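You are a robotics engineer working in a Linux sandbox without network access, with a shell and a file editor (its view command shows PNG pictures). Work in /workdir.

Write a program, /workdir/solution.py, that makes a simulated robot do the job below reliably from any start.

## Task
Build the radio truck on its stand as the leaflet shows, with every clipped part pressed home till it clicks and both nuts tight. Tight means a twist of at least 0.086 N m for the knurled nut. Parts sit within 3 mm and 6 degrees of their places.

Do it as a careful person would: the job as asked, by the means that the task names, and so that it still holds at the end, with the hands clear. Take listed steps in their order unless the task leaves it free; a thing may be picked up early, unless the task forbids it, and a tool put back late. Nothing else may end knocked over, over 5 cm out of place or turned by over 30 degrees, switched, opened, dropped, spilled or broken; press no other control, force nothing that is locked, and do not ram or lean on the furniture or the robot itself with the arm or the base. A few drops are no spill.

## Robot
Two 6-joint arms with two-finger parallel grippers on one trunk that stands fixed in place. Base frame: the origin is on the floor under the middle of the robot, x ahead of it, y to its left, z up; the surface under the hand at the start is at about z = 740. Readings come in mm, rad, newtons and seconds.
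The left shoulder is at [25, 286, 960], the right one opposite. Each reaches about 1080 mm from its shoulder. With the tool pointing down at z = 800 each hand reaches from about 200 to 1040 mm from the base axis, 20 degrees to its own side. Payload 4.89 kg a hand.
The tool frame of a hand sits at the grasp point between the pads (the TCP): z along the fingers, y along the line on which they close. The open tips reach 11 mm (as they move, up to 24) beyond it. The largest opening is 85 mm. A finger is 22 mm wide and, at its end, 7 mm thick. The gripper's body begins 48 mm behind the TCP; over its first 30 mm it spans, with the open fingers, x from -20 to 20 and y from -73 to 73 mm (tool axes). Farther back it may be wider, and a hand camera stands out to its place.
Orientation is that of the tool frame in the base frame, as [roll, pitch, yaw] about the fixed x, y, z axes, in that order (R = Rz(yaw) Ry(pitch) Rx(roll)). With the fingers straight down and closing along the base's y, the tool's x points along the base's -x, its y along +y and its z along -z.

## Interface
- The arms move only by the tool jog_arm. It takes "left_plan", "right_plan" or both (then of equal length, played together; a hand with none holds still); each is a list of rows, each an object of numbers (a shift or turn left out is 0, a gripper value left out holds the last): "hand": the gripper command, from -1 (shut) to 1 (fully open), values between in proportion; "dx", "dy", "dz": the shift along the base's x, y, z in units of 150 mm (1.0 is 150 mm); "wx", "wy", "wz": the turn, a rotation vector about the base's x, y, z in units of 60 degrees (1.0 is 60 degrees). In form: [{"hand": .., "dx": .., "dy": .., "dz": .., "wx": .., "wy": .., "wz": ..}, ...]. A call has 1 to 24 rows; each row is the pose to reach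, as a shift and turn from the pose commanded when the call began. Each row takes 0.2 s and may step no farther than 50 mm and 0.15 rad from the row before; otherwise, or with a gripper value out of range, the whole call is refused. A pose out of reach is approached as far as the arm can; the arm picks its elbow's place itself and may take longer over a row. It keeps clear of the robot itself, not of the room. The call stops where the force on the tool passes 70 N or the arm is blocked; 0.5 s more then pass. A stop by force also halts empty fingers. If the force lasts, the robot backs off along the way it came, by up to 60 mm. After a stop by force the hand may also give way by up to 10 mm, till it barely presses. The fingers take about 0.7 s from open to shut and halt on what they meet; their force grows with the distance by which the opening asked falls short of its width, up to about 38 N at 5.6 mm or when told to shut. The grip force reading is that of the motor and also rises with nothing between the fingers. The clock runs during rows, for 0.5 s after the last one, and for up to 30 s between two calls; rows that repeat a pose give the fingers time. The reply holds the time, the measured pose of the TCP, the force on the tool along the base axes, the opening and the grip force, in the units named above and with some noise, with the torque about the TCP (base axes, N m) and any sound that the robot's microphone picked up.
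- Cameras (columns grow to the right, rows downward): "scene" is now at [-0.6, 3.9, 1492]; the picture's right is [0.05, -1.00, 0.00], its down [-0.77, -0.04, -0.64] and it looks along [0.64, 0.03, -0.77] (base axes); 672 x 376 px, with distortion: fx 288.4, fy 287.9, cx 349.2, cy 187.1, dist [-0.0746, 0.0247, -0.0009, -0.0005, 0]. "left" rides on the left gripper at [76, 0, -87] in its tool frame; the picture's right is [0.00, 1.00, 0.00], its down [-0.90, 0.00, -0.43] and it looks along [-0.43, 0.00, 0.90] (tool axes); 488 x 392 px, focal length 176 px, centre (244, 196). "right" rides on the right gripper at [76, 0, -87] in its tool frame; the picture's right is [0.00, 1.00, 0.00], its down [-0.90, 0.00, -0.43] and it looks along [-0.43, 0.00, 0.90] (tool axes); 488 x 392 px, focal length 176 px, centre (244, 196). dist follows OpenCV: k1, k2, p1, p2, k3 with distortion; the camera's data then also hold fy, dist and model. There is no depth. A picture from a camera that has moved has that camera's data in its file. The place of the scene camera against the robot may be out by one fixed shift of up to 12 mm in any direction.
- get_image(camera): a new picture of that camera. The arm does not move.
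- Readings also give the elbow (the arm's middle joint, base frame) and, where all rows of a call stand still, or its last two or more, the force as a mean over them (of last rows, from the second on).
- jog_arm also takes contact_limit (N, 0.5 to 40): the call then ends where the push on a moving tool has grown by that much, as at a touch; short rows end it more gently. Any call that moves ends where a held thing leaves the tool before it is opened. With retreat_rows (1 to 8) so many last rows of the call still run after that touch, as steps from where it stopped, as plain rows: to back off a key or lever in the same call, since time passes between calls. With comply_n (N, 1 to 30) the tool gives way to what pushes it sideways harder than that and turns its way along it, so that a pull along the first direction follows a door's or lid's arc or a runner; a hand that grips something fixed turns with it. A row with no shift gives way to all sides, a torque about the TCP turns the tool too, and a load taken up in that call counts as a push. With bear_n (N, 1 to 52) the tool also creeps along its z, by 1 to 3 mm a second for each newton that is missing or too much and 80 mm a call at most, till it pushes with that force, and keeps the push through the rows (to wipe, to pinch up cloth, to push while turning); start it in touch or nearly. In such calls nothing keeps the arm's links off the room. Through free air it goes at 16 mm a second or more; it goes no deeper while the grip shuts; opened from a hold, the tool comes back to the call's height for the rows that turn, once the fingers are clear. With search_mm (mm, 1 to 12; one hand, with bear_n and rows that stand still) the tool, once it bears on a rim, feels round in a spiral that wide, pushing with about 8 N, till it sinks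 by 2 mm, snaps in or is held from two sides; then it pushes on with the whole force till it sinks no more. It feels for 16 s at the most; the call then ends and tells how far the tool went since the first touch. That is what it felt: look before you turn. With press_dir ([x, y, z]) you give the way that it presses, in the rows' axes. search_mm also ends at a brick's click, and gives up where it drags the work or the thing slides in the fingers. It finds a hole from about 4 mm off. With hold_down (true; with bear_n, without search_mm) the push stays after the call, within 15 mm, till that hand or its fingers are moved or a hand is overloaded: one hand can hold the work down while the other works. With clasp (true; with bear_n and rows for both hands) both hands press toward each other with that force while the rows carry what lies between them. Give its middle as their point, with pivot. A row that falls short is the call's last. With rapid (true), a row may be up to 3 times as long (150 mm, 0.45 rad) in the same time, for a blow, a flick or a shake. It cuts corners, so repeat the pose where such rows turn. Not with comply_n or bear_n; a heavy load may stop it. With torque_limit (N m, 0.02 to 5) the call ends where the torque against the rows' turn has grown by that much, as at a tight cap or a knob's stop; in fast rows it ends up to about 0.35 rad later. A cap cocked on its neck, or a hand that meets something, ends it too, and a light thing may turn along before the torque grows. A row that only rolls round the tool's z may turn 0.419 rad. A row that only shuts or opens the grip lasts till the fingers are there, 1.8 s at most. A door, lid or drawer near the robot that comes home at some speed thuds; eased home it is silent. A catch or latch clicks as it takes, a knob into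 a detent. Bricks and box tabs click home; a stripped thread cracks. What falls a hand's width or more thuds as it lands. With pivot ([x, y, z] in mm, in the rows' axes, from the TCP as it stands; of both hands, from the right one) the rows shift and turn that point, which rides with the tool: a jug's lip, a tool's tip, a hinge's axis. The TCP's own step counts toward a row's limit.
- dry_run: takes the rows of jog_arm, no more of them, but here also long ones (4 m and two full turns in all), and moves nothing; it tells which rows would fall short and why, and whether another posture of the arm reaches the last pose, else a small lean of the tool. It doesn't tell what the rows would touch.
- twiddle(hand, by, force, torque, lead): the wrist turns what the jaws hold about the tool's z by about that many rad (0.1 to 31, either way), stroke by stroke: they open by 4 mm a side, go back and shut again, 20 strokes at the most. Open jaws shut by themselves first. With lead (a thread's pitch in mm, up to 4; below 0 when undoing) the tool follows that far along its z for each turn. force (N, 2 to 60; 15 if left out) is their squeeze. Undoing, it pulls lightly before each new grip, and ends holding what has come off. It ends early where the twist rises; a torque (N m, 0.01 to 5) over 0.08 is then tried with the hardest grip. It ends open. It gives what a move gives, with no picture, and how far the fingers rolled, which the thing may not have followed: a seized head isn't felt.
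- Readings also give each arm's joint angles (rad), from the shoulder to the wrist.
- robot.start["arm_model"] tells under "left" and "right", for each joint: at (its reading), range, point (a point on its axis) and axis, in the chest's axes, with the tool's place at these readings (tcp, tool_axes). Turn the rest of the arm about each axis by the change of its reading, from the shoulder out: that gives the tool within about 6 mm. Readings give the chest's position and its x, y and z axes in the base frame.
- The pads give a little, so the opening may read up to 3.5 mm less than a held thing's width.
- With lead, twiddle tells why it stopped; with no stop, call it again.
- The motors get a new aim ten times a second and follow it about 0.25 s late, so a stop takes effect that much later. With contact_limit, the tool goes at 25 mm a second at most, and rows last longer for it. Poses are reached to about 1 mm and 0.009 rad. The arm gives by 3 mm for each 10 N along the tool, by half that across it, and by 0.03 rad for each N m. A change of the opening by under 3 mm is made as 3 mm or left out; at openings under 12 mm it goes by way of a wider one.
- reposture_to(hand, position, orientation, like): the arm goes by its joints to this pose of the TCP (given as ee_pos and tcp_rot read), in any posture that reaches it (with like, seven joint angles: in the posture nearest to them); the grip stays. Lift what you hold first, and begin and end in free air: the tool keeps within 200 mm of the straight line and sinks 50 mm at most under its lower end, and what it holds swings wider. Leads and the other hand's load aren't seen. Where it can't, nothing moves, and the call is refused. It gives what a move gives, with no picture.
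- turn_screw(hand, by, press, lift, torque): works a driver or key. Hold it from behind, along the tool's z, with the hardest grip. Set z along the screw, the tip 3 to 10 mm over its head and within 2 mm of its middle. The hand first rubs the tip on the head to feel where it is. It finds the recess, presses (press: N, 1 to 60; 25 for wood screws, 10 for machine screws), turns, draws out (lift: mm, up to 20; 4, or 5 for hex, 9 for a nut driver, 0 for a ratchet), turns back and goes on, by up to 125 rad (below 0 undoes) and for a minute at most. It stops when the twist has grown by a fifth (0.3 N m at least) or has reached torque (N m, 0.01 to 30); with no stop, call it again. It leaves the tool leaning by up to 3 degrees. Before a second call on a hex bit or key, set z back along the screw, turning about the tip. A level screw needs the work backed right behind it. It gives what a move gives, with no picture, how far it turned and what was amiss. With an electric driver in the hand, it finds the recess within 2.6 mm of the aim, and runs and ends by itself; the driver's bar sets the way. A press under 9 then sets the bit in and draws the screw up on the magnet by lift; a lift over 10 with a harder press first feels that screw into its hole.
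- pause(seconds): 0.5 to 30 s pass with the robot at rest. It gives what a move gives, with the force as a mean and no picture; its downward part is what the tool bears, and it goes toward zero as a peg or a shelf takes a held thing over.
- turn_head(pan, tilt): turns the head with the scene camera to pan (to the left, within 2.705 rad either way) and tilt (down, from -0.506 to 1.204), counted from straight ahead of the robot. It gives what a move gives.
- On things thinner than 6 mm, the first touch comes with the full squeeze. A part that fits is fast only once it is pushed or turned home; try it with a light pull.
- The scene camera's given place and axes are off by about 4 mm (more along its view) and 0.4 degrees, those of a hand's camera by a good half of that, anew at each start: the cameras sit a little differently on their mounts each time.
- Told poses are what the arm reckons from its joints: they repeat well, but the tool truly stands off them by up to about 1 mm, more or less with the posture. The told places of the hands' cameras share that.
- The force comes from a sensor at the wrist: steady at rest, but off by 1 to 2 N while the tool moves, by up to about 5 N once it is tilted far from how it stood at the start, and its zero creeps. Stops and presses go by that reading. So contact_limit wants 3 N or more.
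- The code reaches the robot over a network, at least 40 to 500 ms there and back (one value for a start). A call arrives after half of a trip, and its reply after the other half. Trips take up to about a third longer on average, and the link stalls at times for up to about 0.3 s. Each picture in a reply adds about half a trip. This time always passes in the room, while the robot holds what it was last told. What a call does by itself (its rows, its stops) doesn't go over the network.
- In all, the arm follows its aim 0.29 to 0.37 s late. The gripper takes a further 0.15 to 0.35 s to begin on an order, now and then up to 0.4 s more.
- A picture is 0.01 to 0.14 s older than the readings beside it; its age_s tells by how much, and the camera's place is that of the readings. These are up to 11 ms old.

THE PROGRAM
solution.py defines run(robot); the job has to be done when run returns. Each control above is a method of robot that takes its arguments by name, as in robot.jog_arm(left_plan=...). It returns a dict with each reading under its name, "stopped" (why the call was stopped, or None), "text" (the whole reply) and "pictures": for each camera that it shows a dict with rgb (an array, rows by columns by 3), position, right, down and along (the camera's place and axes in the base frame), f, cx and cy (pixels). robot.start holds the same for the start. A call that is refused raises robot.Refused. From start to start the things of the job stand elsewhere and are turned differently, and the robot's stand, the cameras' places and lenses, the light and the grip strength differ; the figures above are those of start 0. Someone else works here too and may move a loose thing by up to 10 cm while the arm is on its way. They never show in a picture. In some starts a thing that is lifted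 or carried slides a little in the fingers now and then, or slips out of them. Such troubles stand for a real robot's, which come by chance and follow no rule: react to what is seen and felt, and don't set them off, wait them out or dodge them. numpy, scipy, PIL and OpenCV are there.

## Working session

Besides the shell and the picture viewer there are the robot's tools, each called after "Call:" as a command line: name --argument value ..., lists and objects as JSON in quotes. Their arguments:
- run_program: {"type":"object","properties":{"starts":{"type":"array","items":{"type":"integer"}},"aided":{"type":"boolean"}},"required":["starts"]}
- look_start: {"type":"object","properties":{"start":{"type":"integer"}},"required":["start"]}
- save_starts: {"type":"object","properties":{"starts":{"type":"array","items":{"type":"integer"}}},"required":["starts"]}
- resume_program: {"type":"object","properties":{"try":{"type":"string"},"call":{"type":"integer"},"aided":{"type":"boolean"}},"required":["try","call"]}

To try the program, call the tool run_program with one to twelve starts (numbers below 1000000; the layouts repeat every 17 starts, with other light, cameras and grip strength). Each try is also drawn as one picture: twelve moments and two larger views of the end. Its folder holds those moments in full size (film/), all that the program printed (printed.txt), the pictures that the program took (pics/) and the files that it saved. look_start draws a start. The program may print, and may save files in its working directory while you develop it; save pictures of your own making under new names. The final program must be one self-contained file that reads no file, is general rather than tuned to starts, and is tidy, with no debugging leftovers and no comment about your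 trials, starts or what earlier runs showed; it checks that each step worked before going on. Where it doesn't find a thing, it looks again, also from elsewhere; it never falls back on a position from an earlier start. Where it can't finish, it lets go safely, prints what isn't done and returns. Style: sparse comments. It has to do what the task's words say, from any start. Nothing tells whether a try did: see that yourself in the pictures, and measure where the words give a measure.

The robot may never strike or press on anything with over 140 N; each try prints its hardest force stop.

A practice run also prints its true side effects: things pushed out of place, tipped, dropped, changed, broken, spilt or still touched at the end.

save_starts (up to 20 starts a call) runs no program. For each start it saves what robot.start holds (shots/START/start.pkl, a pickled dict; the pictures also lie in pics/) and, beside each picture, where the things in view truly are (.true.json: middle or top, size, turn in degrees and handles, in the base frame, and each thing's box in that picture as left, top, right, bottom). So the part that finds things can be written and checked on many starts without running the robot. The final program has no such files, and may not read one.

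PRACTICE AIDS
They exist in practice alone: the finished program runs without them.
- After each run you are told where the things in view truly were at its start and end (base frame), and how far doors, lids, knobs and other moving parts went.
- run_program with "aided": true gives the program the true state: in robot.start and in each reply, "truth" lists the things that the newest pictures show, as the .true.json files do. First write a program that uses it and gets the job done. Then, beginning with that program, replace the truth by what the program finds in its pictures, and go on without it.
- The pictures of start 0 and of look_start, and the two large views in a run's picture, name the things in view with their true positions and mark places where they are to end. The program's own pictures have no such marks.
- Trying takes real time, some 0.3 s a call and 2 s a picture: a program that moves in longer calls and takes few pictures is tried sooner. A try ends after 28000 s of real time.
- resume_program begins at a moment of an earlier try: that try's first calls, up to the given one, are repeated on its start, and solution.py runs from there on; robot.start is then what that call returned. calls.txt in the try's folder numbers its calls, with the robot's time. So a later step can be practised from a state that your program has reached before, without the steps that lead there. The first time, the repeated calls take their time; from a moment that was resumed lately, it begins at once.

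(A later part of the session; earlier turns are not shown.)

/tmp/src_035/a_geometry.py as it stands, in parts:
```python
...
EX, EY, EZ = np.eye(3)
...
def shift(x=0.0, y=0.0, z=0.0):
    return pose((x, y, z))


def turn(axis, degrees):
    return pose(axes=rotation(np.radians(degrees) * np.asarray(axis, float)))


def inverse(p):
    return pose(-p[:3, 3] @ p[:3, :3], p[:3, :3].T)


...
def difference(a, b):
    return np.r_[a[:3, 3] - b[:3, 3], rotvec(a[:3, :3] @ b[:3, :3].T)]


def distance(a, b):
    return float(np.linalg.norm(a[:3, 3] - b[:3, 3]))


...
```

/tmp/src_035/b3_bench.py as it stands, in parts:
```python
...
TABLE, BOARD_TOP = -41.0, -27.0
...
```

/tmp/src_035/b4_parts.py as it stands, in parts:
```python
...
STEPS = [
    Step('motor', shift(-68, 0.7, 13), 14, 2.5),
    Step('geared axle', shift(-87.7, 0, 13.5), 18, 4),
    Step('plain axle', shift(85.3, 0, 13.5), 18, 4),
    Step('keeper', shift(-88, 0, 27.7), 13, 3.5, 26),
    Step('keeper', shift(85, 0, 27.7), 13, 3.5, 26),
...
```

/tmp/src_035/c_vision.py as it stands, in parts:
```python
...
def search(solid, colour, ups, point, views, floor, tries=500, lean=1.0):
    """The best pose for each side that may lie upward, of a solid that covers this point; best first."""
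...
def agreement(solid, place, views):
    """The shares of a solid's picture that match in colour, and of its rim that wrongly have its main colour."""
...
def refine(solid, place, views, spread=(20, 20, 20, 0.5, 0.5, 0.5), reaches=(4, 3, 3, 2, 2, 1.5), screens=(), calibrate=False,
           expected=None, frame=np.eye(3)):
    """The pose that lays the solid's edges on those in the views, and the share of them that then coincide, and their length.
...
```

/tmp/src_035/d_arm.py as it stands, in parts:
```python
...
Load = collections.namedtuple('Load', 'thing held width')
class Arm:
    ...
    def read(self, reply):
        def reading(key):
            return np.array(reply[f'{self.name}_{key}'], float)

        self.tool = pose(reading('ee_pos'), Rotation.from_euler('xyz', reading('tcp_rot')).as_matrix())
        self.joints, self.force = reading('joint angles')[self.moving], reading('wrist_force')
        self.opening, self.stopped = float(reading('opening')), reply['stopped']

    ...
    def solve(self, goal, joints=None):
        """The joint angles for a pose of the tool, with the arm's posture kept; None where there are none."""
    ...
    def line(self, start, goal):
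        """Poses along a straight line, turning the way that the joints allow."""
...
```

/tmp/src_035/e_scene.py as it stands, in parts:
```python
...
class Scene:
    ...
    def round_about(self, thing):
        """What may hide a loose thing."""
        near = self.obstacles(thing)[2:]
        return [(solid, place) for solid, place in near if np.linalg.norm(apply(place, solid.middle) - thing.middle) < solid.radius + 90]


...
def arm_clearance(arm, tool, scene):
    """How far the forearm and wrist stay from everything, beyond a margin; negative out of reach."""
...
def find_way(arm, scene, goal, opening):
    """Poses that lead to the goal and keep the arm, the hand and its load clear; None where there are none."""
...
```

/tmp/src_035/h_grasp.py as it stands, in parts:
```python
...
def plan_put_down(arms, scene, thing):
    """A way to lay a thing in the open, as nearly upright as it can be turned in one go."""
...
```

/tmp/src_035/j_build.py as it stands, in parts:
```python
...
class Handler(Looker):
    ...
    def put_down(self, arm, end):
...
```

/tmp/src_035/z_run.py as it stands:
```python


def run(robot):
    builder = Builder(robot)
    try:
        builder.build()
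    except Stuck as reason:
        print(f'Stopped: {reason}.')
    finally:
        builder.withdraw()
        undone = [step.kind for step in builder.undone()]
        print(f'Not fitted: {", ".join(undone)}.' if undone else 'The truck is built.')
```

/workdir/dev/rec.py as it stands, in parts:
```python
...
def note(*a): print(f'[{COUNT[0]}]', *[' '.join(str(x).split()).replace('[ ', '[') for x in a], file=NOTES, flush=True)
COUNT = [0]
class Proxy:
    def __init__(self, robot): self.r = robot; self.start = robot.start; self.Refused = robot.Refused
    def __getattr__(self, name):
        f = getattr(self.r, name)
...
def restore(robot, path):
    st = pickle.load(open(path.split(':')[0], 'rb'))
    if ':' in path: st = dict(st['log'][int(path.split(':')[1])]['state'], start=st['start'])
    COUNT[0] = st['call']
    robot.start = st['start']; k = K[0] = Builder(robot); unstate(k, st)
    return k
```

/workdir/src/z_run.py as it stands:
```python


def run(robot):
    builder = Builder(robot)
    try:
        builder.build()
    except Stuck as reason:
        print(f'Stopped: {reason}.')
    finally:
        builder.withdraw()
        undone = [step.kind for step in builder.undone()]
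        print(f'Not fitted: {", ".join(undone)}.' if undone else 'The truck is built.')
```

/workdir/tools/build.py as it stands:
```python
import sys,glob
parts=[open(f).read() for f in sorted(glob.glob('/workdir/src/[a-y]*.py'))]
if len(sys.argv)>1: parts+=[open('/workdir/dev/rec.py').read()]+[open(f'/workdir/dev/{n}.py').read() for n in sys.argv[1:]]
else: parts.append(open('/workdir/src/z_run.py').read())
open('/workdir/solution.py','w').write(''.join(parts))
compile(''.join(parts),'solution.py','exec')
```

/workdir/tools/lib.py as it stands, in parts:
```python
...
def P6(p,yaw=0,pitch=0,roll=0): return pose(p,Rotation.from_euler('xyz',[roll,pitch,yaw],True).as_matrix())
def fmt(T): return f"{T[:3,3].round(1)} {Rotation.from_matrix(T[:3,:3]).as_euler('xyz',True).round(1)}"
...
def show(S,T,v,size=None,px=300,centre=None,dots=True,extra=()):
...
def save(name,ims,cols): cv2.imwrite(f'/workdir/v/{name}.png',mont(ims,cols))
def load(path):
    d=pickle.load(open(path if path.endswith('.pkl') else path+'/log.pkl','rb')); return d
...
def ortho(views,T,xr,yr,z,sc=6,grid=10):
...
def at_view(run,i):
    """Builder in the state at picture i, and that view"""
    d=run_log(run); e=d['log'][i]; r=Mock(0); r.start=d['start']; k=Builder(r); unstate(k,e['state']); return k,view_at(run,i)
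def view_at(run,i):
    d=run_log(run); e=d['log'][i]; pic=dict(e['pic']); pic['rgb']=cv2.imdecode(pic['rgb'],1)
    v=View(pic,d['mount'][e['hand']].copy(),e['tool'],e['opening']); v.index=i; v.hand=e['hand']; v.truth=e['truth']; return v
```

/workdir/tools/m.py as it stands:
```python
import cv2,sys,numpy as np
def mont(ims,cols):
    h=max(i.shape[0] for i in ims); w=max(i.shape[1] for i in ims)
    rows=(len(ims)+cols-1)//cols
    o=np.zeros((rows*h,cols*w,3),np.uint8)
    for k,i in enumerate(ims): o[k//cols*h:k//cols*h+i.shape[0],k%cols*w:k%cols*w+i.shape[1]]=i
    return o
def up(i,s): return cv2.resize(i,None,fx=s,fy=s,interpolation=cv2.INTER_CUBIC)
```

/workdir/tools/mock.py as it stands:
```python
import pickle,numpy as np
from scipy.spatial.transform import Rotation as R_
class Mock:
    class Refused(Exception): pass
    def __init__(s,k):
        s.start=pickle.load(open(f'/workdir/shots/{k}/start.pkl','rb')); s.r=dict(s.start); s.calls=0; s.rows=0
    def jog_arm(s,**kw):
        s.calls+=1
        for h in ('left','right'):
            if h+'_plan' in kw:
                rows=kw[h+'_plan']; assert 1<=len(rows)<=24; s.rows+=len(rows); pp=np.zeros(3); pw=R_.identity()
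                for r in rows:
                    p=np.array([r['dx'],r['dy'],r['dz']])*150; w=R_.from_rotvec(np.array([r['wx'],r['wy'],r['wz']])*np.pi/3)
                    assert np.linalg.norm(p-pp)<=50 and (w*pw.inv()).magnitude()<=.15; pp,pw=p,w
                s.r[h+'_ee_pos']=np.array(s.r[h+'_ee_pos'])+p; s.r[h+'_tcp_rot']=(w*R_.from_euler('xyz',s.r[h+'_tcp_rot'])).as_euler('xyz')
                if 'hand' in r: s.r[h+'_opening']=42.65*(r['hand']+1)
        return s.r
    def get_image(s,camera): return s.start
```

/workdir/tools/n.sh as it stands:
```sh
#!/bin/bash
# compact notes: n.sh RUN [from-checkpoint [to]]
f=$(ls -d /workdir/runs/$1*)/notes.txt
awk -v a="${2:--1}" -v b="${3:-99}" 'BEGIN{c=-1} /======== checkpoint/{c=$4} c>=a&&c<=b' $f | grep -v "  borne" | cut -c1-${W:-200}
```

```bash
cd /workdir; W=200 tools/n.sh 035_start114 6 6 | sed -n 14,22p; cat > /tmp/t114.py <<'E'
exec(open('/workdir/tools/lib.py').read())
k,v=at_view('035_start114',95); sc=k.scene; arm=k.arms[0]
th=[t for t in sc.loose if t.kind=='servo'][0]
p=plan_put_down(k.arms,sc,th)
a=p.start@p.grasp.tool; b=p.end@p.grasp.tool
print(fmt(a),arm.solve(a)); print(fmt(b),arm.solve(b))
for h in (0,25,70,150,250):
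    print(h,arm.solve(shift(z=h)@a),arm_clearance(arm,shift(z=h)@a,sc),arm.solve(shift(z=h)@b),arm_clearance(arm,shift(z=h)@b,sc))
sc.loose.remove(th); arm.load=Load(th,inverse(p.grasp.tool),23); arm.aim=shift(z=25)@a
t0=time.time(); print(find_way(arm,sc,shift(z=25)@b,23) is not None, time.time()-t0)
for q in arm.line(shift(z=100)@a,shift(z=100)@b): print(fmt(q),arm.solve(q),round(arm_clearance(arm,q,sc)))
E
OMP_NUM_THREADS=1 python3 /tmp/t114.py
```

```text
[315] gripped 23.2 23 [-0.7 0. -0.2] [0. 0. -0.3]
[318] held 96 servo [0.1 -0. -0.3 0.2 1.2 -0.2] s0.79 l42 [0.8 0.1] first 0.00
[320] put [-324. -198.1 -33.6] [100. 0. -0.] [0. 0.1 -0. ] [0.8 -0.1 0.6]
[328] examine servo [97, 98, 99] [-324.2 -197.8 -34.8] [90. 0. 0.7] s0.75 m0.88 moved 1.3
[328] -- lay open servo left [0. 22.2 6.9] [180. 60. 90.] 23 10.1
[328] !! TROUBLE the left arm has no clear way
[329] -- lay open servo left [0. 23.9 7.9] [180. 60. 90.] 23 10.1
[329] !! TROUBLE the left arm has no clear way
[330] -- lay open servo left [0. 22.2 6.9] [180. 60. 90.] 23 9.9
[711.9 554.9 775.9] [-179.3   -4.6   92.7] [-0.4  0.7  1.6  2.4  1.7 -1.9]
[494.7 420.5 769.1] [-180.   -35.  -149.9] [-0.4  0.5  1.9  1.9  1.5  0.1]
0 [-0.4  0.7  1.6  2.4  1.7 -1.9] 4.819275 [-0.4  0.5  1.9  1.9  1.5  0.1] 42.459534
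25 [-0.4  0.6  1.6  2.3  1.7 -1.9] 4.8185425 [-0.4  0.5  1.9  1.8  1.5  0.1] 42.45935
70 [-0.4  0.6  1.6  2.2  1.7 -1.9] 4.817993 [-0.4  0.4  1.9  1.7  1.5  0.1] 42.50656
150 [-0.4  0.5  1.5  2.   1.7 -1.9] 4.817749 [-0.4  0.3  1.8  1.5  1.5  0.1] 42.4635
250 [-0.4  0.4  1.4  1.8  1.7 -1.9] 4.8650513 [-0.4  0.2  1.6  1.2  1.5  0.1] 42.45819
True 0.12004613876342773
[698.3 546.5 875.4] [-177.8   -3.6   99.8] [-0.4  0.5  1.6  2.1  1.6 -1.8] 7
[684.7 538.1 875. ] [-176.2   -3.1  106.9] [-0.4  0.5  1.6  2.1  1.6 -1.6] 10
[671.2 529.7 874.6] [-174.3   -3.1  114.1] [-0.4  0.5  1.6  2.   1.6 -1.5] 12
[657.6 521.3 874.2] [-172.5   -3.5  121.2] [-0.4  0.5  1.7  2.   1.6 -1.4] 15
[644.  512.9 873.8] [-170.7   -4.5  128.3] [-0.4  0.5  1.7  2.   1.6 -1.3] 17
[630.4 504.5 873.3] [-169.    -6.   135.4] [-0.4  0.5  1.7  1.9  1.6 -1.1] 19
[616.9 496.1 872.9] [-167.6   -8.   142.4] [-0.4  0.4  1.7  1.9  1.6 -1. ] 22
[603.3 487.7 872.5] [-166.6  -10.4  149.4] [-0.4  0.4  1.7  1.9  1.6 -0.9] 24
[589.7 479.3 872.1] [-166.   -13.2  156.3] [-0.4  0.4  1.7  1.8  1.6 -0.8] 26
[576.2 470.9 871.6] [-165.9  -16.2  163.3] [-0.4  0.4  1.8  1.8  1.5 -0.6] 28
[562.6 462.5 871.2] [-166.3  -19.5  170.4] [-0.4  0.4  1.8  1.8  1.5 -0.5] 31
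[549.  454.1 870.8] [-167.4  -22.9  177.6] [-0.4  0.4  1.8  1.7  1.5 -0.4] 33
[535.4 445.7 870.4] [-169.3  -26.2 -174.9] [-0.4  0.4  1.8  1.7  1.5 -0.3] 35
[521.9 437.3 870. ] [-172.   -29.5 -167.1] [-0.4  0.4  1.8  1.7  1.5 -0.1] 38
[508.3 428.9 869.5] [-175.5  -32.5 -158.7] [-0.4  0.4  1.8  1.6  1.5  0. ] 40
[494.7 420.5 869.1] [-180.   -35.  -149.9] [-0.4  0.4  1.9  1.6  1.5  0.1] 42
```

```bash
cd /workdir; cat > /tmp/t114.py <<'E'
exec(open('/workdir/tools/lib.py').read())
k,v=at_view('035_start114',99); sc=k.scene; arm=k.arms[0]
th=[t for t in sc.loose if t.kind=='servo'][0]
th.place=sc.room@P6([-324.2,-197.8,-34.8],0.7,0,90)
p=plan_put_down(k.arms,sc,th)
a=p.start@p.grasp.tool; b=p.end@p.grasp.tool
print(fmt(p.grasp.tool),p.cost)
print(fmt(a),arm.solve(a)); print(fmt(b),arm.solve(b))
g=a@shift(z=-40)
for h in (0,25,70,150,250):
    print(h,arm.solve(shift(z=h)@g),arm_clearance(arm,shift(z=h)@g,sc),arm.solve(shift(z=h)@b),arm_clearance(arm,shift(z=h)@b,sc))
print(fmt(arm.aim),arm.solve(arm.aim))
t0=time.time(); print(find_way(arm,sc,g,p.opening) is not None, time.time()-t0)
E
OMP_NUM_THREADS=1 python3 /tmp/t114.py
```

```text
[ 0.  23.9  7.9] [180.  60.  90.] 10.086777665969393
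[477.1 414.9 770.3] [180.  -30.    0.8] [-0.4  0.5  2.7  3.7  1.4  2.8]
[473.7 395.5 768. ] [-180.    50.1 -119.9] [0.2 0.7 2.5 3.6 2.4 1. ]
0 None -99.0 [0.2 0.7 2.5 3.6 2.4 1. ] 62.9039
25 None -99.0 [0.2 0.6 2.5 3.5 2.4 1. ] 88.12463
70 [-0.5 -0.1  2.7  3.1  1.3  2.7] 137.88837 [0.2 0.5 2.5 3.4 2.4 1. ] 132.917
150 [-0.5 -0.4  2.6  2.7  1.3  2.7] 137.90173 [0.2 0.2 2.5 3.1 2.4 1. ] 182.64505
250 [-0.5 -0.6  2.4  2.3  1.3  2.7] 137.8901 [ 0.2 -0.1  2.4  2.7  2.4  1. ] 164.39877
[486.9 407.  842.2] [180.  22. -75.] [-0.1  0.2  2.2  2.4  1.9  1.8]
False 6.692254543304443
```

```bash
cd /workdir; W=220 tools/n.sh 035_start110 1 1 | cut -c1-220 | head -70
```

```text
[167] ======== checkpoint 1 geared axle cpu 105
[173] examine geared axle [72, 73, 74] [-559.7 -99.5 -11.3] [-0. 0. -159.7] s0.43 m0.63 moved 1.5
[186] followed truck [-0.3 0.5 0. 0. 0. 0.2] 0.67
[235] standing aerial 0.68
[235] SURVEY 75 104 [('aerial', [256, 17, 36]), ('body', [399, 151, 4]), ('geared axle', [-311, 92, 3]), ('plain axle', [-590, -6, -10]), ('spoiler', [314, -157, -10]), ('battery', [-168, -47, -17]), ('keeper', [-181, -1
[241] examine geared axle [105, 106, 107] [-309.3 92.2 2.6] [-0. 0. 179.9] s0.37 m0.39 moved 1.4
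[254] followed truck [0. 0.1 -0. 0. -0. -0. ] 0.67
[311] standing aerial 0.65
[311] SURVEY 108 141 [('aerial', [256, 17, 36]), ('body', [398, 151, 4]), ('geared axle', [-561, -98, -11]), ('plain axle', [-310, 93, 4]), ('spoiler', [315, -157, -12]), ('battery', [-168, -48, -17]), ('keeper', [-182, 
[317] examine geared axle [142, 143, 144] [-559.7 -99.6 -11.2] [-0. -0. -159.5] s0.49 m0.68 moved 2.1
[317] -- mount geared axle left [0. 51.6 40.1] [180. 0. 180.] 24.7 3.8
[319] hover 145 [0.1 -0.3 0.2 0. -0. -0.1] s0.48 l309 [0.8 0.1]
[322] gripped 24.0 24.7 [-0.5 0. -0.9] [0.1 0.7 0.9]
[324] > jog_arm {} stopped in row 18 (left hand): the held thing left the tool | 
[324] !! TROUBLE the geared axle has slipped in the fingers
[338] followed truck [0.1 -0. 0. 0. -0. -0. ] 0.66
[388] standing aerial 0.63
[388] SURVEY 146 175 [('aerial', [256, 17, 36]), ('body', [398, 151, 5]), ('geared axle', [-300, -62, 7]), ('plain axle', [-309, 93, 4]), ('spoiler', [315, -157, -10]), ('battery', [-167, -46, -17]), ('keeper', [-181, -1
[394] examine strap [176, 177, 178] [-113.1 85.5 -27.1] [0. -0. -103.4] s0.64 m0.66 moved 1.4
[394] -- lay open strap left [0. 0. 29.] [180. 0. 180.] 7 1.4
[396] hover 179 [0.6 -0. -0.1 0. 0. -0.1] s0.74 l119 [0.8 0. ]
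[399] gripped 8.0 7 [-0.5 -0. 0.3] [0.4 -0.1 0.8]
[401] > jog_arm {} stopped in row 15 (left hand): the held thing left the tool | heard: thud
[401] !! TROUBLE the strap has slipped in the fingers
[416] followed truck [-0. -0. 0. -0. -0. 0.] 0.67
[465] standing aerial 0.57
[465] SURVEY 180 209 [('aerial', [256, 17, 36]), ('body', [399, 152, 5]), ('geared axle', [-301, -61, 6]), ('plain axle', [-310, 92, 3]), ('spoiler', [313, -158, -9]), ('battery', [-167, -46, -17]), ('keeper', [-181, -14
[471] examine geared axle [210, 211, 212] [-298.4 -62.3 10.2] [-6.4 0. 100.7] s0.50 m0.71 moved 5.3
[471] -- mount geared axle left [0. -51.6 40.1] [180. 0. 180.] 24.7 2.1
[473] hover 213 [-0.2 0.6 -0. 0.1 0. -0. ] s0.54 l321 [0.8 0. ]
[476] gripped 24.0 24.7 [0.3 -0. -0.1] [0.3 0.9 0.6]
[479] held 214 geared axle [0.2 0.1 -0.5 -0.1 -1.1 -0.2] s0.43 l272 [0.8 0.2] first 0.00
[479] truck [0.7 -0.9 0.1 0. 0. -0. ] s0.46 l374
[481] touch [0.3 0.2 -0.3] [0.3 0.8 1.9]
[482] borne [0.3 -0. -0.4] [-1.2 4.2 6.5]
[486] seated geared axle 215 [1.5 -0.3 -0.3 -1.6 0.3 -0.3] s0.48 l280 set()
```

```bash
cd /workdir; cat > /tmp/t.py <<'E'
exec(open('/workdir/tools/lib.py').read())
run='035_start110'
k,v=at_view(run,213); sc=k.scene
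th=[t for t in sc.loose if t.kind=='geared axle'][0]
vs=[view_at(run,i) for i in (210,211,212,213)]
ims=[show(th.solid,th.place,v,px=380,dots=d) for d in (False,True) for v in vs]
k2,v2=at_view(run,215)
pl=k2.scene.truck@STEPS[1].seat
ims+=[show(th.solid,pl,v2,px=380,dots=d) for d in (False,True)]
k3,v3=at_view(run,142); t3=[t for t in at_view(run,145)[0].scene.loose if t.kind=='geared axle'][0]
ims+=[show(th.solid,t3.place,view_at(run,i),px=380,dots=False) for i in (142,143)]
save('t',ims,4)
for T in (th.place, th.place@turn(EZ,180)):
    f=refine(th.solid,T,vs[:3],(4,4,4,.15,.15,.3),screens=sc.round_about(th)); print(fmt(inverse(sc.room)@f.place),f.support,f.length,agreement(th.solid,f.place,vs[:3]))
print([t for t in vs[1].truth if 'geared' in t['name']])
E
OMP_NUM_THREADS=1 python3 /tmp/t.py
```

```text
[-298.4  -62.3   10.3] [ -6.4   0.4 100.5] 0.4816456689731316 795.253272364005 (0.7501322885926528, 0.04252057613168724)
[-298.4  -62.3   10.3] [  6.4  -0.2 -79.5] 0.44365773518695006 805.7871239466114 (0.6672259576202119, 0.031275690999291283)
[{'name': 'geared axle', 'centre': [570.0, 289.0, 791.0], 'size': [59.0, 128.0, 59.0], 'yaw': -164.0, 'tilt': 144, 'foot_top_z': [743.0, 839.0]}]
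```

View /workdir/v/t.png

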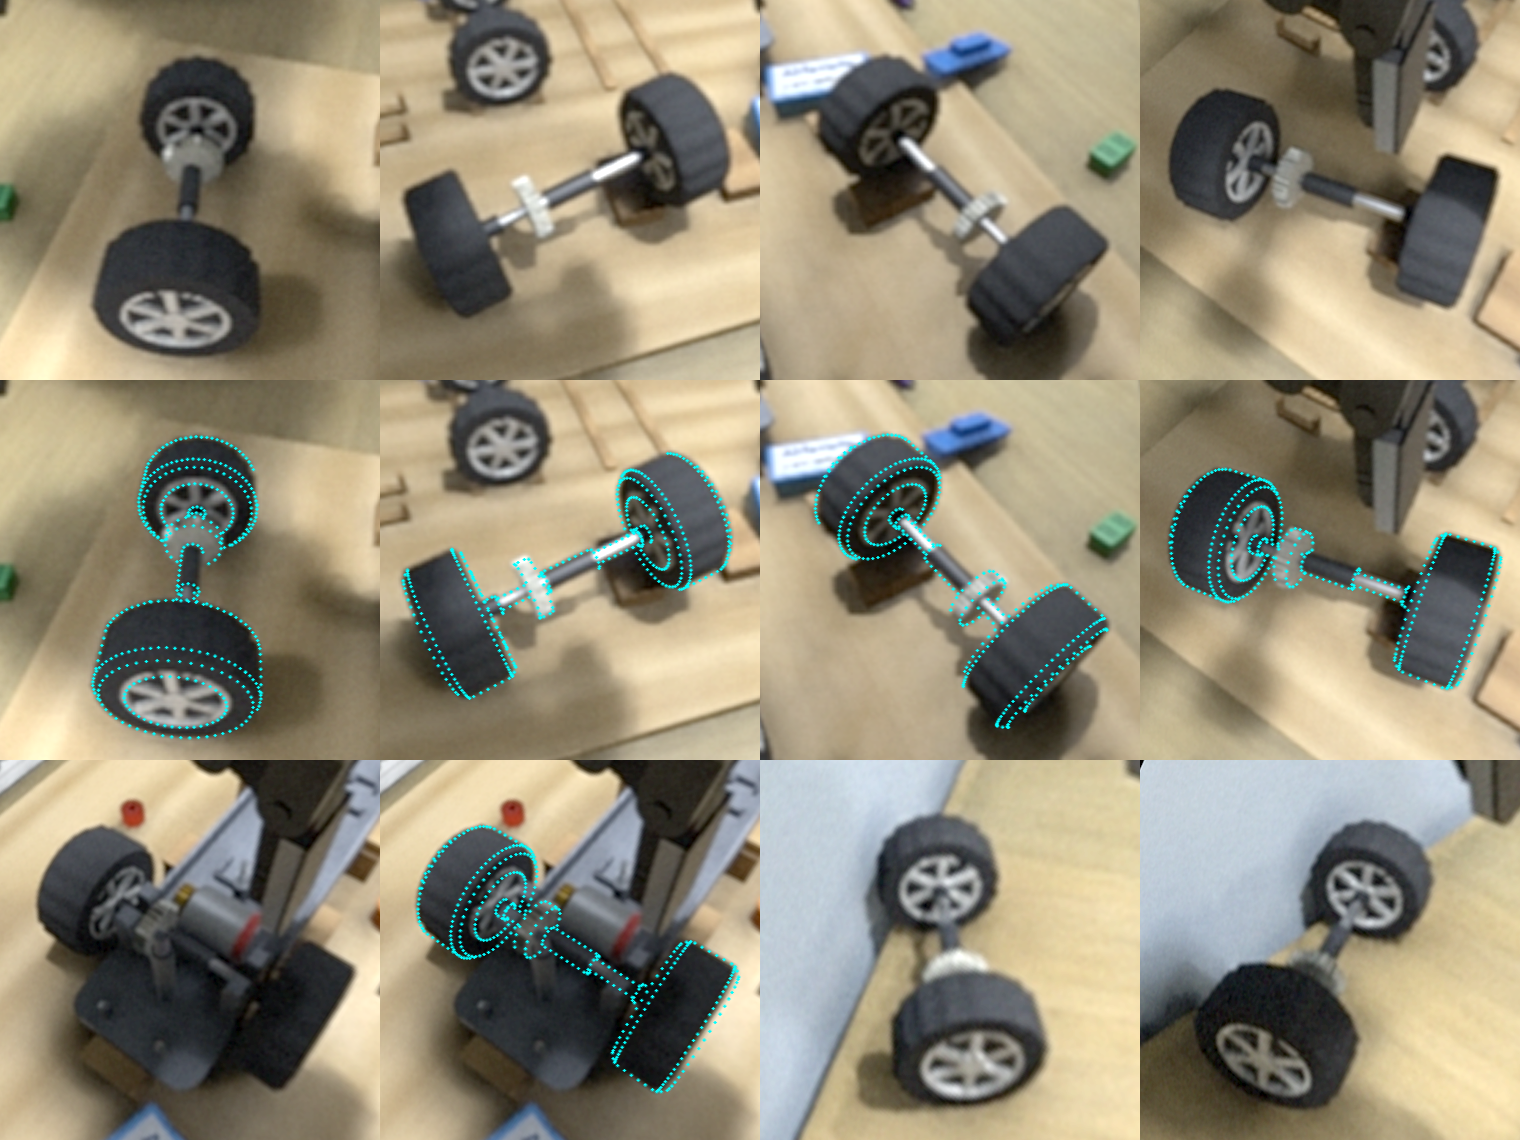

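```bash
cd /workdir; python3 - <<'E'
import glob,re,collections
D=collections.defaultdict(list)
for f in sorted(glob.glob('runs/03[05]_*/notes.txt')):
    L=open(f).read().split('\n')
    for i,l in enumerate(L):
        m=re.search(r'examine ([a-z ]+) \[.* s([\d.]+) m(-?[\d.]+)',l)
        if m:
            nxt=L[i+1]
            D[m[1]].append((float(m[2]),float(m[3]),'REJ' if ('followed' in nxt) else '',f.split('/')[1][-3:]))
for k,v in D.items():
    v.sort(); print(k,len(v),' '.join(f'{a}/{b}{c and "*"+d}' for a,b,c,d in v[:9]),'| rej high:',[x for x in v[9:] if x[2]])
E
W=220 tools/n.sh 035_start110 2 20 | grep -E "!!|SURVEY|examine strap|checkpoint" | cut -c1-110 | head -50
```

```text
motor 31 0.13/-0.54*112 0.32/0.12 0.33/0.22 0.45/0.64 0.47/0.7 0.51/0.65 0.56/0.66 0.56/0.68 0.57/0.65 | rej high: []
keeper 53 0.2/-0.3*122 0.53/0.86 0.54/0.87 0.56/0.91 0.58/0.87 0.58/0.9 0.58/0.93 0.59/0.87 0.59/0.93 | rej high: []
geared axle 24 0.36/0.65 0.37/0.39*110 0.37/0.41 0.43/0.63*110 0.49/0.68 0.5/0.71 0.51/0.67 0.53/0.71 0.53/0.75 | rej high: []
nut 66 0.4/0.09*122 0.45/0.21*113 0.48/0.34 0.48/0.38 0.48/0.41 0.48/0.42 0.49/0.19 0.49/0.43 0.49/0.47 | rej high: []
stopper 62 0.15/-0.99*115 0.15/-0.29 0.44/0.23 0.46/0.49 0.47/0.55 0.49/0.54 0.52/0.55 0.53/0.55 0.55/0.28 | rej high: []
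plain axle 20 0.49/0.74 0.5/0.64 0.51/0.7 0.54/0.67 0.55/0.79 0.56/0.68 0.56/0.72 0.57/0.72 0.57/0.75 | rej high: []
receiver 29 0.5/0.78 0.51/0.84 0.53/0.9 0.55/0.88 0.6/0.84 0.61/0.85 0.65/0.84 0.7/0.82 0.7/0.84 | rej high: []
servo 45 0.08/-0.99 0.51/0.84 0.53/0.7 0.53/0.71 0.56/0.79 0.61/0.86 0.62/0.81 0.63/0.86 0.64/0.86 | rej high: []
battery 22 0.45/0.68*110 0.5/0.72 0.51/0.61 0.53/0.74 0.56/0.78 0.57/0.75 0.57/0.82 0.58/0.78 0.58/0.79 | rej high: []
strap 37 0.32/0.19*110 0.35/-0.01 0.35/-0.01*110 0.36/0.1*110 0.39/0.11*110 0.39/0.14*110 0.42/0.22 0.56/0.57 0.64/0.66 | rej high: []
bumper 54 0.62/0.81 0.65/0.88 0.67/0.91 0.68/0.87 0.78/0.91 0.79/0.72 0.8/0.79 0.8/0.86 0.81/0.89 | rej high: []
body 15 0.55/0.31 0.58/0.46 0.59/0.63 0.59/0.69 0.61/0.76 0.62/0.57 0.63/0.64 0.64/0.6 0.65/0.44 | rej high: []
aerial 15 0.3/-0.67*115 0.7/-0.19 0.71/-0.17 0.73/-0.54 0.73/-0.3 0.73/-0.1 0.74/-0.46 0.74/-0.3 0.76/-0.15 | rej high: []
lamp bar 19 0.59/0.52 0.68/0.34 0.71/0.66 0.73/0.5 0.73/0.61 0.73/0.61 0.74/0.26 0.74/0.49 0.76/0.4 | rej high: []
spoiler 13 0.55/0.89 0.62/0.86 0.63/0.88 0.64/0.91 0.65/0.93 0.66/0.83 0.67/0.92 0.68/0.92 0.69/0.87 | rej high: []
[486] ======== checkpoint 2 plain axle cpu 193
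[529] ======== checkpoint 3 keeper cpu 202
[538] !! TROUBLE the keeper has been moved
[547] !! TROUBLE the right arm was stopped on its way
[591] ======== checkpoint 4 keeper cpu 226
[593] !! TROUBLE the right arm was stopped on its way
[601] !! TROUBLE the robot refused a move: row 1 steps farther than a row can; nothing moved
[652] ======== checkpoint 5 receiver cpu 250
[676] ======== checkpoint 6 servo cpu 255
[737] ======== checkpoint 7 battery cpu 267
[805] SURVEY 279 308 [('aerial', [256, 17, 36]), ('body', [398, 150, 4]), ('spoiler', [315, -157, -8]), ('batt
[818] !! TROUBLE the battery has slipped in the fingers
[881] SURVEY 313 342 [('aerial', [256, 17, 36]), ('body', [397, 150, 4]), ('spoiler', [314, -158, -10]), ('bat
[902] ======== checkpoint 8 strap cpu 299
[909] examine strap [349, 350, 351] [384.4 -17.9 -23.2] [67. -1.1 135.4] s0.39 m0.11 moved 5.5
[972] SURVEY 352 381 [('aerial', [256, 17, 36]), ('body', [398, 150, 6]), ('spoiler', [313, -158, -9]), ('bump
[979] examine strap [382, 383, 384] [387.3 -20.8 -23.4] [67.1 -4.9 131.8] s0.39 m0.14 moved 4.2
[1047] SURVEY 385 417 [('aerial', [256, 17, 36]), ('body', [398, 151, 4]), ('spoiler', [314, -156, -12]), ('bu
[1054] examine strap [418, 419, 420] [395.8 -14.5 -21.3] [-82.3 2.1 134.9] s0.35 m-0.01 moved 4.5
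[1122] SURVEY 421 453 [('aerial', [256, 17, 36]), ('body', [399, 151, 5]), ('spoiler', [314, -157, -10]), ('bu
[1128] examine strap [454, 455, 456] [-600.6 -213.7 -31.3] [144.1 4.6 -94.5] s0.32 m0.19 moved 13.6
[1196] SURVEY 457 489 [('aerial', [256, 17, 36]), ('body', [398, 150, 5]), ('spoiler', [314, -157, -9]), ('bum
[1203] examine strap [490, 491, 492] [387.9 -21.7 -24.2] [67.1 0.4 135.6] s0.36 m0.10 moved 17.0
[1271] SURVEY 493 525 [('aerial', [256, 17, 36]), ('body', [399, 150, 4]), ('spoiler', [314, -157, -7]), ('bum
[1279] examine strap [526, 527, 528] [382.8 -2.8 -25.9] [61.3 2.5 -45. ] s0.35 m-0.01 moved 2.9
[1279] !! END Traceback (most recent call last): File "solution.py", line 2047, in go try: k.build() ~~~~~~~^^
```

```bash
cd /workdir; W=220 tools/n.sh 035_start110 3 4 | cut -c1-220 | head -60;  W=200 tools/n.sh 035_start110 7 7 | head -30
```

```text
[529] ======== checkpoint 3 keeper cpu 202
[535] examine keeper [227, 228, 229] [-181.5 -143.7 -22.3] [-14.4 -0.8 -165.8] s0.61 m0.91 moved 1.0
[535] -- mount keeper left [0. 0. 27.6] [180. 0. 180.] 32 2.8
[538] hover 230 [-0. -2.9 0.1 0. -0. -0.5] s0.15 l128 [-1. 0.]
[538] !! TROUBLE the keeper has been moved
[545] examine keeper [231, 232, 233] [-134.4 -185.8 -29.2] [-180. 0. 21.8] s0.56 m0.91 moved 63.6
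[545] -- lay open keeper right [13.3 0. -11.2] [0. 52.5 180. ] 69 14.9
[547] off aim [-5.4 -23.6 73.9 2.3 -0.4 -5.2] [0.2 1.3 0.2]
[547] !! TROUBLE the right arm was stopped on its way
[548] off aim [0. -0.2 -34.8 0.1 -0.1 0. ] [0.2 1.2 0.1]
[555] examine keeper [234, 235, 236] [-319.5 198.5 -31.1] [-3.3 -56.6 -83. ] s0.53 m0.86 moved 0.7
[555] -- lay open keeper left [-10.4 0. 9.4] [180. 45. 180.] 69 7.0
[557] hover 237 [0.1 -0. -0.1 0. -0. 0.3] s0.65 l159 [0.9 0. ]
[560] gripped 69.2 69 [0.1 -0. 0.5] [0.2 -0.3 1. ]
[563] held 238 keeper [-0.5 0. 0.5 0. -0.7 -0.4] s0.60 l137 [0.6 0.2] first 0.00
[565] put [-360. -42. -15.1] [0. 6.6 150. ] [-0.5 -0.5 0.3] [0.8 1.9 2.9]
[573] examine keeper [239, 240, 241] [-358.3 -43.2 -15.5] [-0. 0. 148.9] s0.59 m0.93 moved 2.1
[573] -- mount keeper left [0. 0. 27.6] [180. 0. 180.] 32 1.8
[576] hover 242 [0.1 0.3 -0.1 0. -0. 0.1] s0.60 l134 [1. 0.]
[579] gripped 32.0 32 [-0.7 0. -0.1] [0.3 0. 0.9]
[582] held 243 keeper [0.2 -0. 0.4 -0.2 1.5 0.4] s0.60 l105 [0.3 0.1] first 0.00
[582] truck [-0.1 0.4 0.1 -0. 0. -0.1] s0.45 l798
[584] touch [-0.2 0.1 0.8] [0.4 0.3 2.7]
[585] borne [-0.2 0.1 0.7] [-0.2 0.6 5.4]
[586] borne 11 [-89.3 0. 56. ] [-179.9 1.7 -179.7] [-1.8 1.2 10.3]
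[587] borne 14 [-89.3 0. 55.9] [-179.9 1.7 -179.8] [-2.5 1.2 12.2]
[588] > jog_arm {'bear_n': 17}  | heard: snap
[588] borne 17 [-89.2 -0.2 54.7] [-179.9 1.6 -179.7] [-6.5 1.7 17.9]
[591] ======== checkpoint 4 keeper cpu 226
[591] -- lay open keeper right [13.3 0. -11.2] [0. 52.5 180. ] 69 15.0
[593] off aim [-5.7 -23.9 74.4 2.5 -0.7 -5.3] [0.5 0.8 0.6]
[593] !! TROUBLE the right arm was stopped on its way
[594] off aim [0. -0.1 -35.1 -0. 0. -0. ] [0. 0.8 0.6]
[594] -- lay open keeper right [13.3 0. -11.2] [0. 52.5 180. ] 69 15.2
[596] hover 244 [-0.1 0.3 -0.1 0. 0. 0. ] s0.69 l142 [0.9 0. ]
[599] gripped 68.8 69 [-0.7 0. 0.2] [0.2 1.6 0.9]
[601] off aim [-109.2 -212.9 47. -100.1 68.1 72.3] [0.9 1.6 0. ]
[601] !! TROUBLE the robot refused a move: row 1 steps farther than a row can; nothing moved
[602] off aim [0. 0.2 -35.4 0. 0. 0. ] [0.2 1.5 0. ]
[604] held 245 keeper [-0.4 0. 0.4 0.1 1.9 0. ] s0.71 l137 [0.8 0. ] first 0.00
[606] put [-96. -210. -30.1] [180. -54. -150.] [-0.5 0.2 0.1] [0.2 -0.4 1.1]
[615] examine keeper [246, 247, 248] [-94.8 -209.3 -29.7] [178.9 -61. -149.4] s0.54 m0.87 moved 1.5
[615] -- lay open keeper left [13. 0. -1.9] [0. -75. 0.] 69 6.8
[617] hover 249 [-0. 0.1 -0.1 -0.1 -0. 0.1] s0.54 l159 [0.7 0. ]
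[620] gripped 68.8 69 [-0.3 0. 0.1] [0.1 0.2 0.5]
[623] held 250 keeper [-0.5 -0. -0.2 0.3 -2.7 -0.2] s0.51 l156 [0.7 0. ] first 0.00
[625] put [-96. -210. -30.1] [-0. -70. 30.] [-0.2 -0.1 -0.1] [-0.9 1.6 1.6]
[633] examine keeper [251, 252, 253] [-92.8 -208.5 -31.4] [0.2 -57.2 29.5] s0.61 m0.89 moved 3.8
[633] -- mount keeper left [-5.8 0. 28.8] [180. -15. 0.] 32 7.6
[636] hover 254 [0.6 -0. -0.2 0.1 -0. -0.4] s0.60 l130 [0.8 0. ]
[639] gripped 32.0 32 [0.1 0. -0. ] [1.2 1.6 0.3]
[642] held 255 keeper [0.7 0. -0.8 0.4 1.7 -0.5] s0.48 l127 [0.3 0. ] first 0.00
[642] truck [-0.2 -0.4 0. 0. -0. 0.2] s0.40 l992
[644] touch [0.3 0.2 0.8] [0.1 0.9 2.4]
[645] borne [0.3 0.2 0.7] [-0.5 1.3 5.7]
[646] borne 11 [90.4 0.2 56.3] [-180. -13.4 179.4] [-1.6 2.3 10.2]
[647] borne 14 [90.5 0.2 56.2] [179.9 -13.4 179.4] [-2.5 3.2 14. ]
[648] borne 17 [90.6 0.3 56.1] [179.9 -13.5 179.4] [-3. 3.6 16.6]
[649] > jog_arm {'bear_n': 20}  | heard: snap
[649] borne 20 [90.2 -0.1 55.2] [179.9 -13.4 179.4] [-4.7 5.5 18.5]
[737] ======== checkpoint 7 battery cpu 267
[743] examine battery [276, 277, 278] [-168.2 -46.7 -17.7] [0. 0. 74.9] s0.45 m0.68 moved 0.5
[756] followed truck [-0.6 1.3 0. -0. -0. -0.1] 0.64
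[805] standing aerial 0.66
[805] SURVEY 279 308 [('aerial', [256, 17, 36]), ('body', [398, 150, 4]), ('spoiler', [315, -157, -8]), ('battery', [-169, -47, -18]), ('bumper', [170, 97, -19]), ('bumper', [24, -187, -32]), ('strap'
[811] examine battery [309, 310, 311] [-169.5 -46. -17.7] [-5. 0.7 -105.1] s0.51 m0.61 moved 1.5
[811] -- mount battery left [-0.3 0. 24.7] [180. 7.5 180. ] 32 8.0
[813] hover 312 [0.2 -1. -0. -0. -0. 0.5] s0.55 l147 [0.8 0.1]
[816] gripped 32.5 32 [-0.1 -0. 0. ] [-0.2 0.7 4.2]
[818] > jog_arm {} stopped in row 5 (left hand): the held thing left the tool | 
[818] !! TROUBLE the battery has slipped in the fingers
[832] followed truck [0. -0.1 -0. -0. -0. -0. ] 0.64
[881] standing aerial 0.68
[881] SURVEY 313 342 [('aerial', [256, 17, 36]), ('body', [397, 150, 4]), ('spoiler', [314, -158, -10]), ('battery', [-166, -60, -17]), ('bumper', [170, 97, -19]), ('bumper', [25, -187, -32]), ('strap
[887] examine battery [343, 344, 345] [-165.9 -61.2 -17.9] [0. 0. 58.9] s0.50 m0.72 moved 1.0
[887] -- mount battery left [0. 0. 24.6] [180. 0. 0.] 32 3.9
[889] hover 346 [0.5 -0.1 0. 0. 0. 0. ] s0.65 l150 [0.8 0.1]
[892] gripped 32.0 32 [-0. -0. 0.1] [-0.2 0.5 7.2]
[895] held 347 battery [0.2 0. 0.8 -0.2 -0.1 0.2] s0.52 l145 [0.3 0. ] first 0.00
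[895] truck [0.3 -1.2 -0. 0. -0. -0.2] s0.45 l1000
[897] touch [-0.4 -0.3 0.7] [-0.1 0.2 1.6]
[898] borne [-0.3 -0.4 0.6] [-0.4 0.5 5.2]
[902] seated battery 348 [0.2 -0.8 0.8 -1.4 0.5 0.1] s0.58 l145 set()
```

```bash
cd /workdir; cat > dev/dry.py <<'E'
_follow = Arm.follow
def follow(self, poses, opening=None, rest=0, **options):
    if len(poses) > 3:
        pick = poses[::-1][::-(-len(poses) // 24)][::-1]
        steps = [difference(p, self.aim) / np.repeat((150, np.pi / 3), 3) for p in pick]
        rows = [dict(zip(('dx', 'dy', 'dz', 'wx', 'wy', 'wz'), step.tolist())) for step in steps]
        try:
            r = self.robot.r.dry_run(**{f'{self.name}_plan': rows})
            note('DRY', self.name, len(poses), fmt(self.aim), '->', fmt(poses[-1]), {k: v for k, v in r.items() if k not in ('text', 'truth', 'pictures') and not k.startswith(('left', 'right', 'chest', 'head'))}, [l for l in r['text'].split('\n') if not l.startswith(('truth', 'left_', 'right_', 'chest', 'head'))])
        except Exception as e: note('DRY refused', e)
    out = _follow(self, poses, opening, rest, **options)
    if distance(self.tool, poses[-1]) > 10: note('SHORT', fmt(self.tool), self.joints.round(2).tolist(), self.solve(poses[-1]), [l for l in self.robot.last['text'].split('\n') if not l.startswith(('truth', 'left_', 'right_', 'chest', 'head'))])
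    return out
Arm.follow = follow
def run(robot):
    k = restore(Proxy(robot), '/workdir/runs/035_start110/cp_4.pkl')
    sc = k.scene; arm = k.arms[1]
    th = [t for t in sc.loose if t.kind == 'keeper'][0]
    plan = plan_put_down([arm], sc, th)
    note(fmt(plan.grasp.tool), plan.cost)
    for i in range(3):
        try:
            k.pick(th, plan); k.put_down(arm, plan.end); break
        except Trouble as t:
            note('trouble', t)
            if arm.load: break
E
python3 tools/build.py dry
```

```text
(no output)
```

Call:
resume_program --try "035_start110" --call 591 --aided false

```text
start 110: the program ran to its end; ended at 1278 s after 13 calls; force stops 0; side effects: truck keeper0 is still touched; picture: runs/037_start110/film.png
truly, at the start (base frame, mm): geared axle middle [533.0, 550.0, 770.0], turned -69.0 degrees; plain axle middle [725.0, 300.0, 784.0], turned -90.0 degrees; battery pack middle [586.0, 159.0, 763.0], turned 165.0 degrees; battery strap middle [719.0, 104.0, 760.0], turned -13.0 degrees; truck body middle [783.0, -406.0, 784.0], turned 135.0 degrees; truck motor middle [761.0, 403.0, 766.0], turned 77.0 degrees; axle keeper middle [489.0, 172.0, 759.0], turned -76.0 degrees; axle keeper middle [832.0, 310.0, 750.0], turned 4.0 degrees; steering servo middle [487.0, 67.0, 751.0], turned -7.0 degrees; receiver middle [459.0, 284.0, 748.0], turned 12.0 degrees; knurled nut middle [729.0, 6.0, 760.0], turned -70.0 degrees; knurled nut middle [461.0, -134.0, 746.0], turned 141.0 degrees; bumper middle [557.0, -36.0, 762.0], turned 153.0 degrees; bumper middle [730.0, -179.0, 762.0], turned -6.0 degrees; post stopper middle [683.0, -211.0, 761.0], turned 149.0 degrees; post stopper middle [795.0, 138.0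, 761.0], turned 96.0 degrees
truly, at the end (base frame, mm): geared axle middle [634.0, 77.0, 794.0], turned 90.0 degrees; plain axle middle [634.0, -96.0, 794.0], turned 90.0 degrees; battery pack middle [586.0, 159.0, 763.0], turned 165.0 degrees; battery strap middle [316.0, 8.0, 746.0], turned -111.0 degrees; truck body middle [783.0, -406.0, 784.0], turned 135.0 degrees; truck motor middle [634.0, 58.0, 794.0], turned -90.0 degrees; axle keeper middle [448.0, 125.0, 865.0], turned 112.0 degrees; axle keeper middle [633.0, 78.0, 809.0], turned -90.0 degrees; steering servo middle [487.0, 67.0, 751.0], turned -7.0 degrees; receiver middle [459.0, 284.0, 748.0], turned 12.0 degrees; knurled nut middle [729.0, 6.0, 760.0], turned -70.0 degrees; knurled nut middle [461.0, -134.0, 746.0], turned 141.0 degrees; bumper middle [447.0, -34.0, 748.0], turned -150.0 degrees; bumper middle [730.0, -179.0, 762.0], turned -6.0 degrees; post stopper middle [683.0, -211.0, 761.0], turned 149.0 degrees; post stopper middle [795.0, 138.0, 761.0], turned 96.0 degrees
```

```bash
cd /workdir; cut -c1-1100 runs/037_start110/notes.txt
```

```text
[591] [13.3 0. -11.2] [0. 52.5 180. ] 15.597363547709133
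[591] DRY left 12 [634.7 78.2 881. ] [-179.8 1.6 90.1] -> [320. 350. 1100.] [-180. 0. -180.] {'stopped': None, 'every row is in reach': ''} ['every row is in reach']
[592] DRY right 18 [320. -350. 1100.] [180. 0. 180.] -> [431. 166.3 786.9] [-180. -52.5 -68.2] {'stopped': None} ['right hand would fall short: row 16 (row 16: the arm would meet the other arm; short by 27.0 mm and 0.105 rad; another posture of the arm reaches the last pose)']
[593] off aim [-5.9 -23.9 73.9 2.3 -0.5 -5.3] [0.7 0.9 0.4]
[593] SHORT [425.1 142.4 860.8] [-178. -50.5 -75.1] [1.01, 0.94, 0.98, 1.25, 2.2, -0.62] [1. 1.1 0.9 1.3 2.3 -0.7] ['time: 1266.5', 'right hand out of reach, approached as far as the arm can: row 16 (row 16: the arm would meet the other arm; short by 27.0 mm and 0.105 rad)', "right joints allow a turn about the tool's z of: [3.665, -2.443]"]
[593] trouble the right arm was stopped on its way
[595] hover 0 [-0. 0.1 -0.1 0. 0. -0.2] s0.68 l142 [0.9 0. ]
[598] gripped 68.8 69 [-0.2 0. 0.1] [0.2 1.5 0.3]
[599] DRY right 25 [443.1 137. 788.6] [-179.8 -52.3 -68.5] -> [552.6 350.1 798.6] [-180. 55.7 180. ] {'stopped': None} ['right hand would fall short: row 2, 3, 4, 5, 6, 7, 8, 9, 10, 11, 12, 13 (row 2: the arm would meet the other arm; short by 13.0 mm and 0.0 rad; another posture of the arm reaches the last pose)']
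[600] off aim [-109.5 -212.9 47.7 -100. 67.6 72.3] [0.2 1.4 0.2]
[600] trouble the robot refused a move: row 1 steps farther than a row can; nothing moved
```

```bash
cd /workdir; cat > /tmp/t.py <<'E'
exec(open('/workdir/tools/lib.py').read())
run='035_start110'
k,v=at_view(run,453); sc=k.scene
vs=[view_at(run,i) for i in range(421,454)]
im=ortho(vs,sc.room,(-700,800),(-520,420),TABLE,1,100)
cv2.imwrite('/workdir/v/t.png',im); print(fmt(sc.room))
for r in sorted(glob.glob('/workdir/runs/035*')):
    st=pickle.load(open(r+'/cp_0.pkl','rb')); print(r[-3:],fmt(st['room']))
E
OMP_NUM_THREADS=1 python3 /tmp/t.py
```

```text
[633.4 -10.  780.5] [  0.  -0. -90.]
107 [732.7  90.5 780.9] [  0.    0.  -90.2]
110 [633.4 -10.  780.5] [  0.  -0. -90.]
112 [583.   90.7 780.8] [  0.  -0. -90.]
113 [583.2  -9.3 780.9] [  0.   0. -90.]
114 [683.2  91.  781.1] [  0.   -0.  -89.9]
115 [733.   90.3 780.3] [  0.   0. -90.]
116 [633.1  40.3 781.1] [  0.  -0. -90.]
117 [632.9  -9.7 781.5] [  0.   0. -90.]
118 [632.9  40.5 780.9] [  0.  -0. -90.]
122 [683.1  -9.6 781.1] [  0.    0.  -89.9]
```

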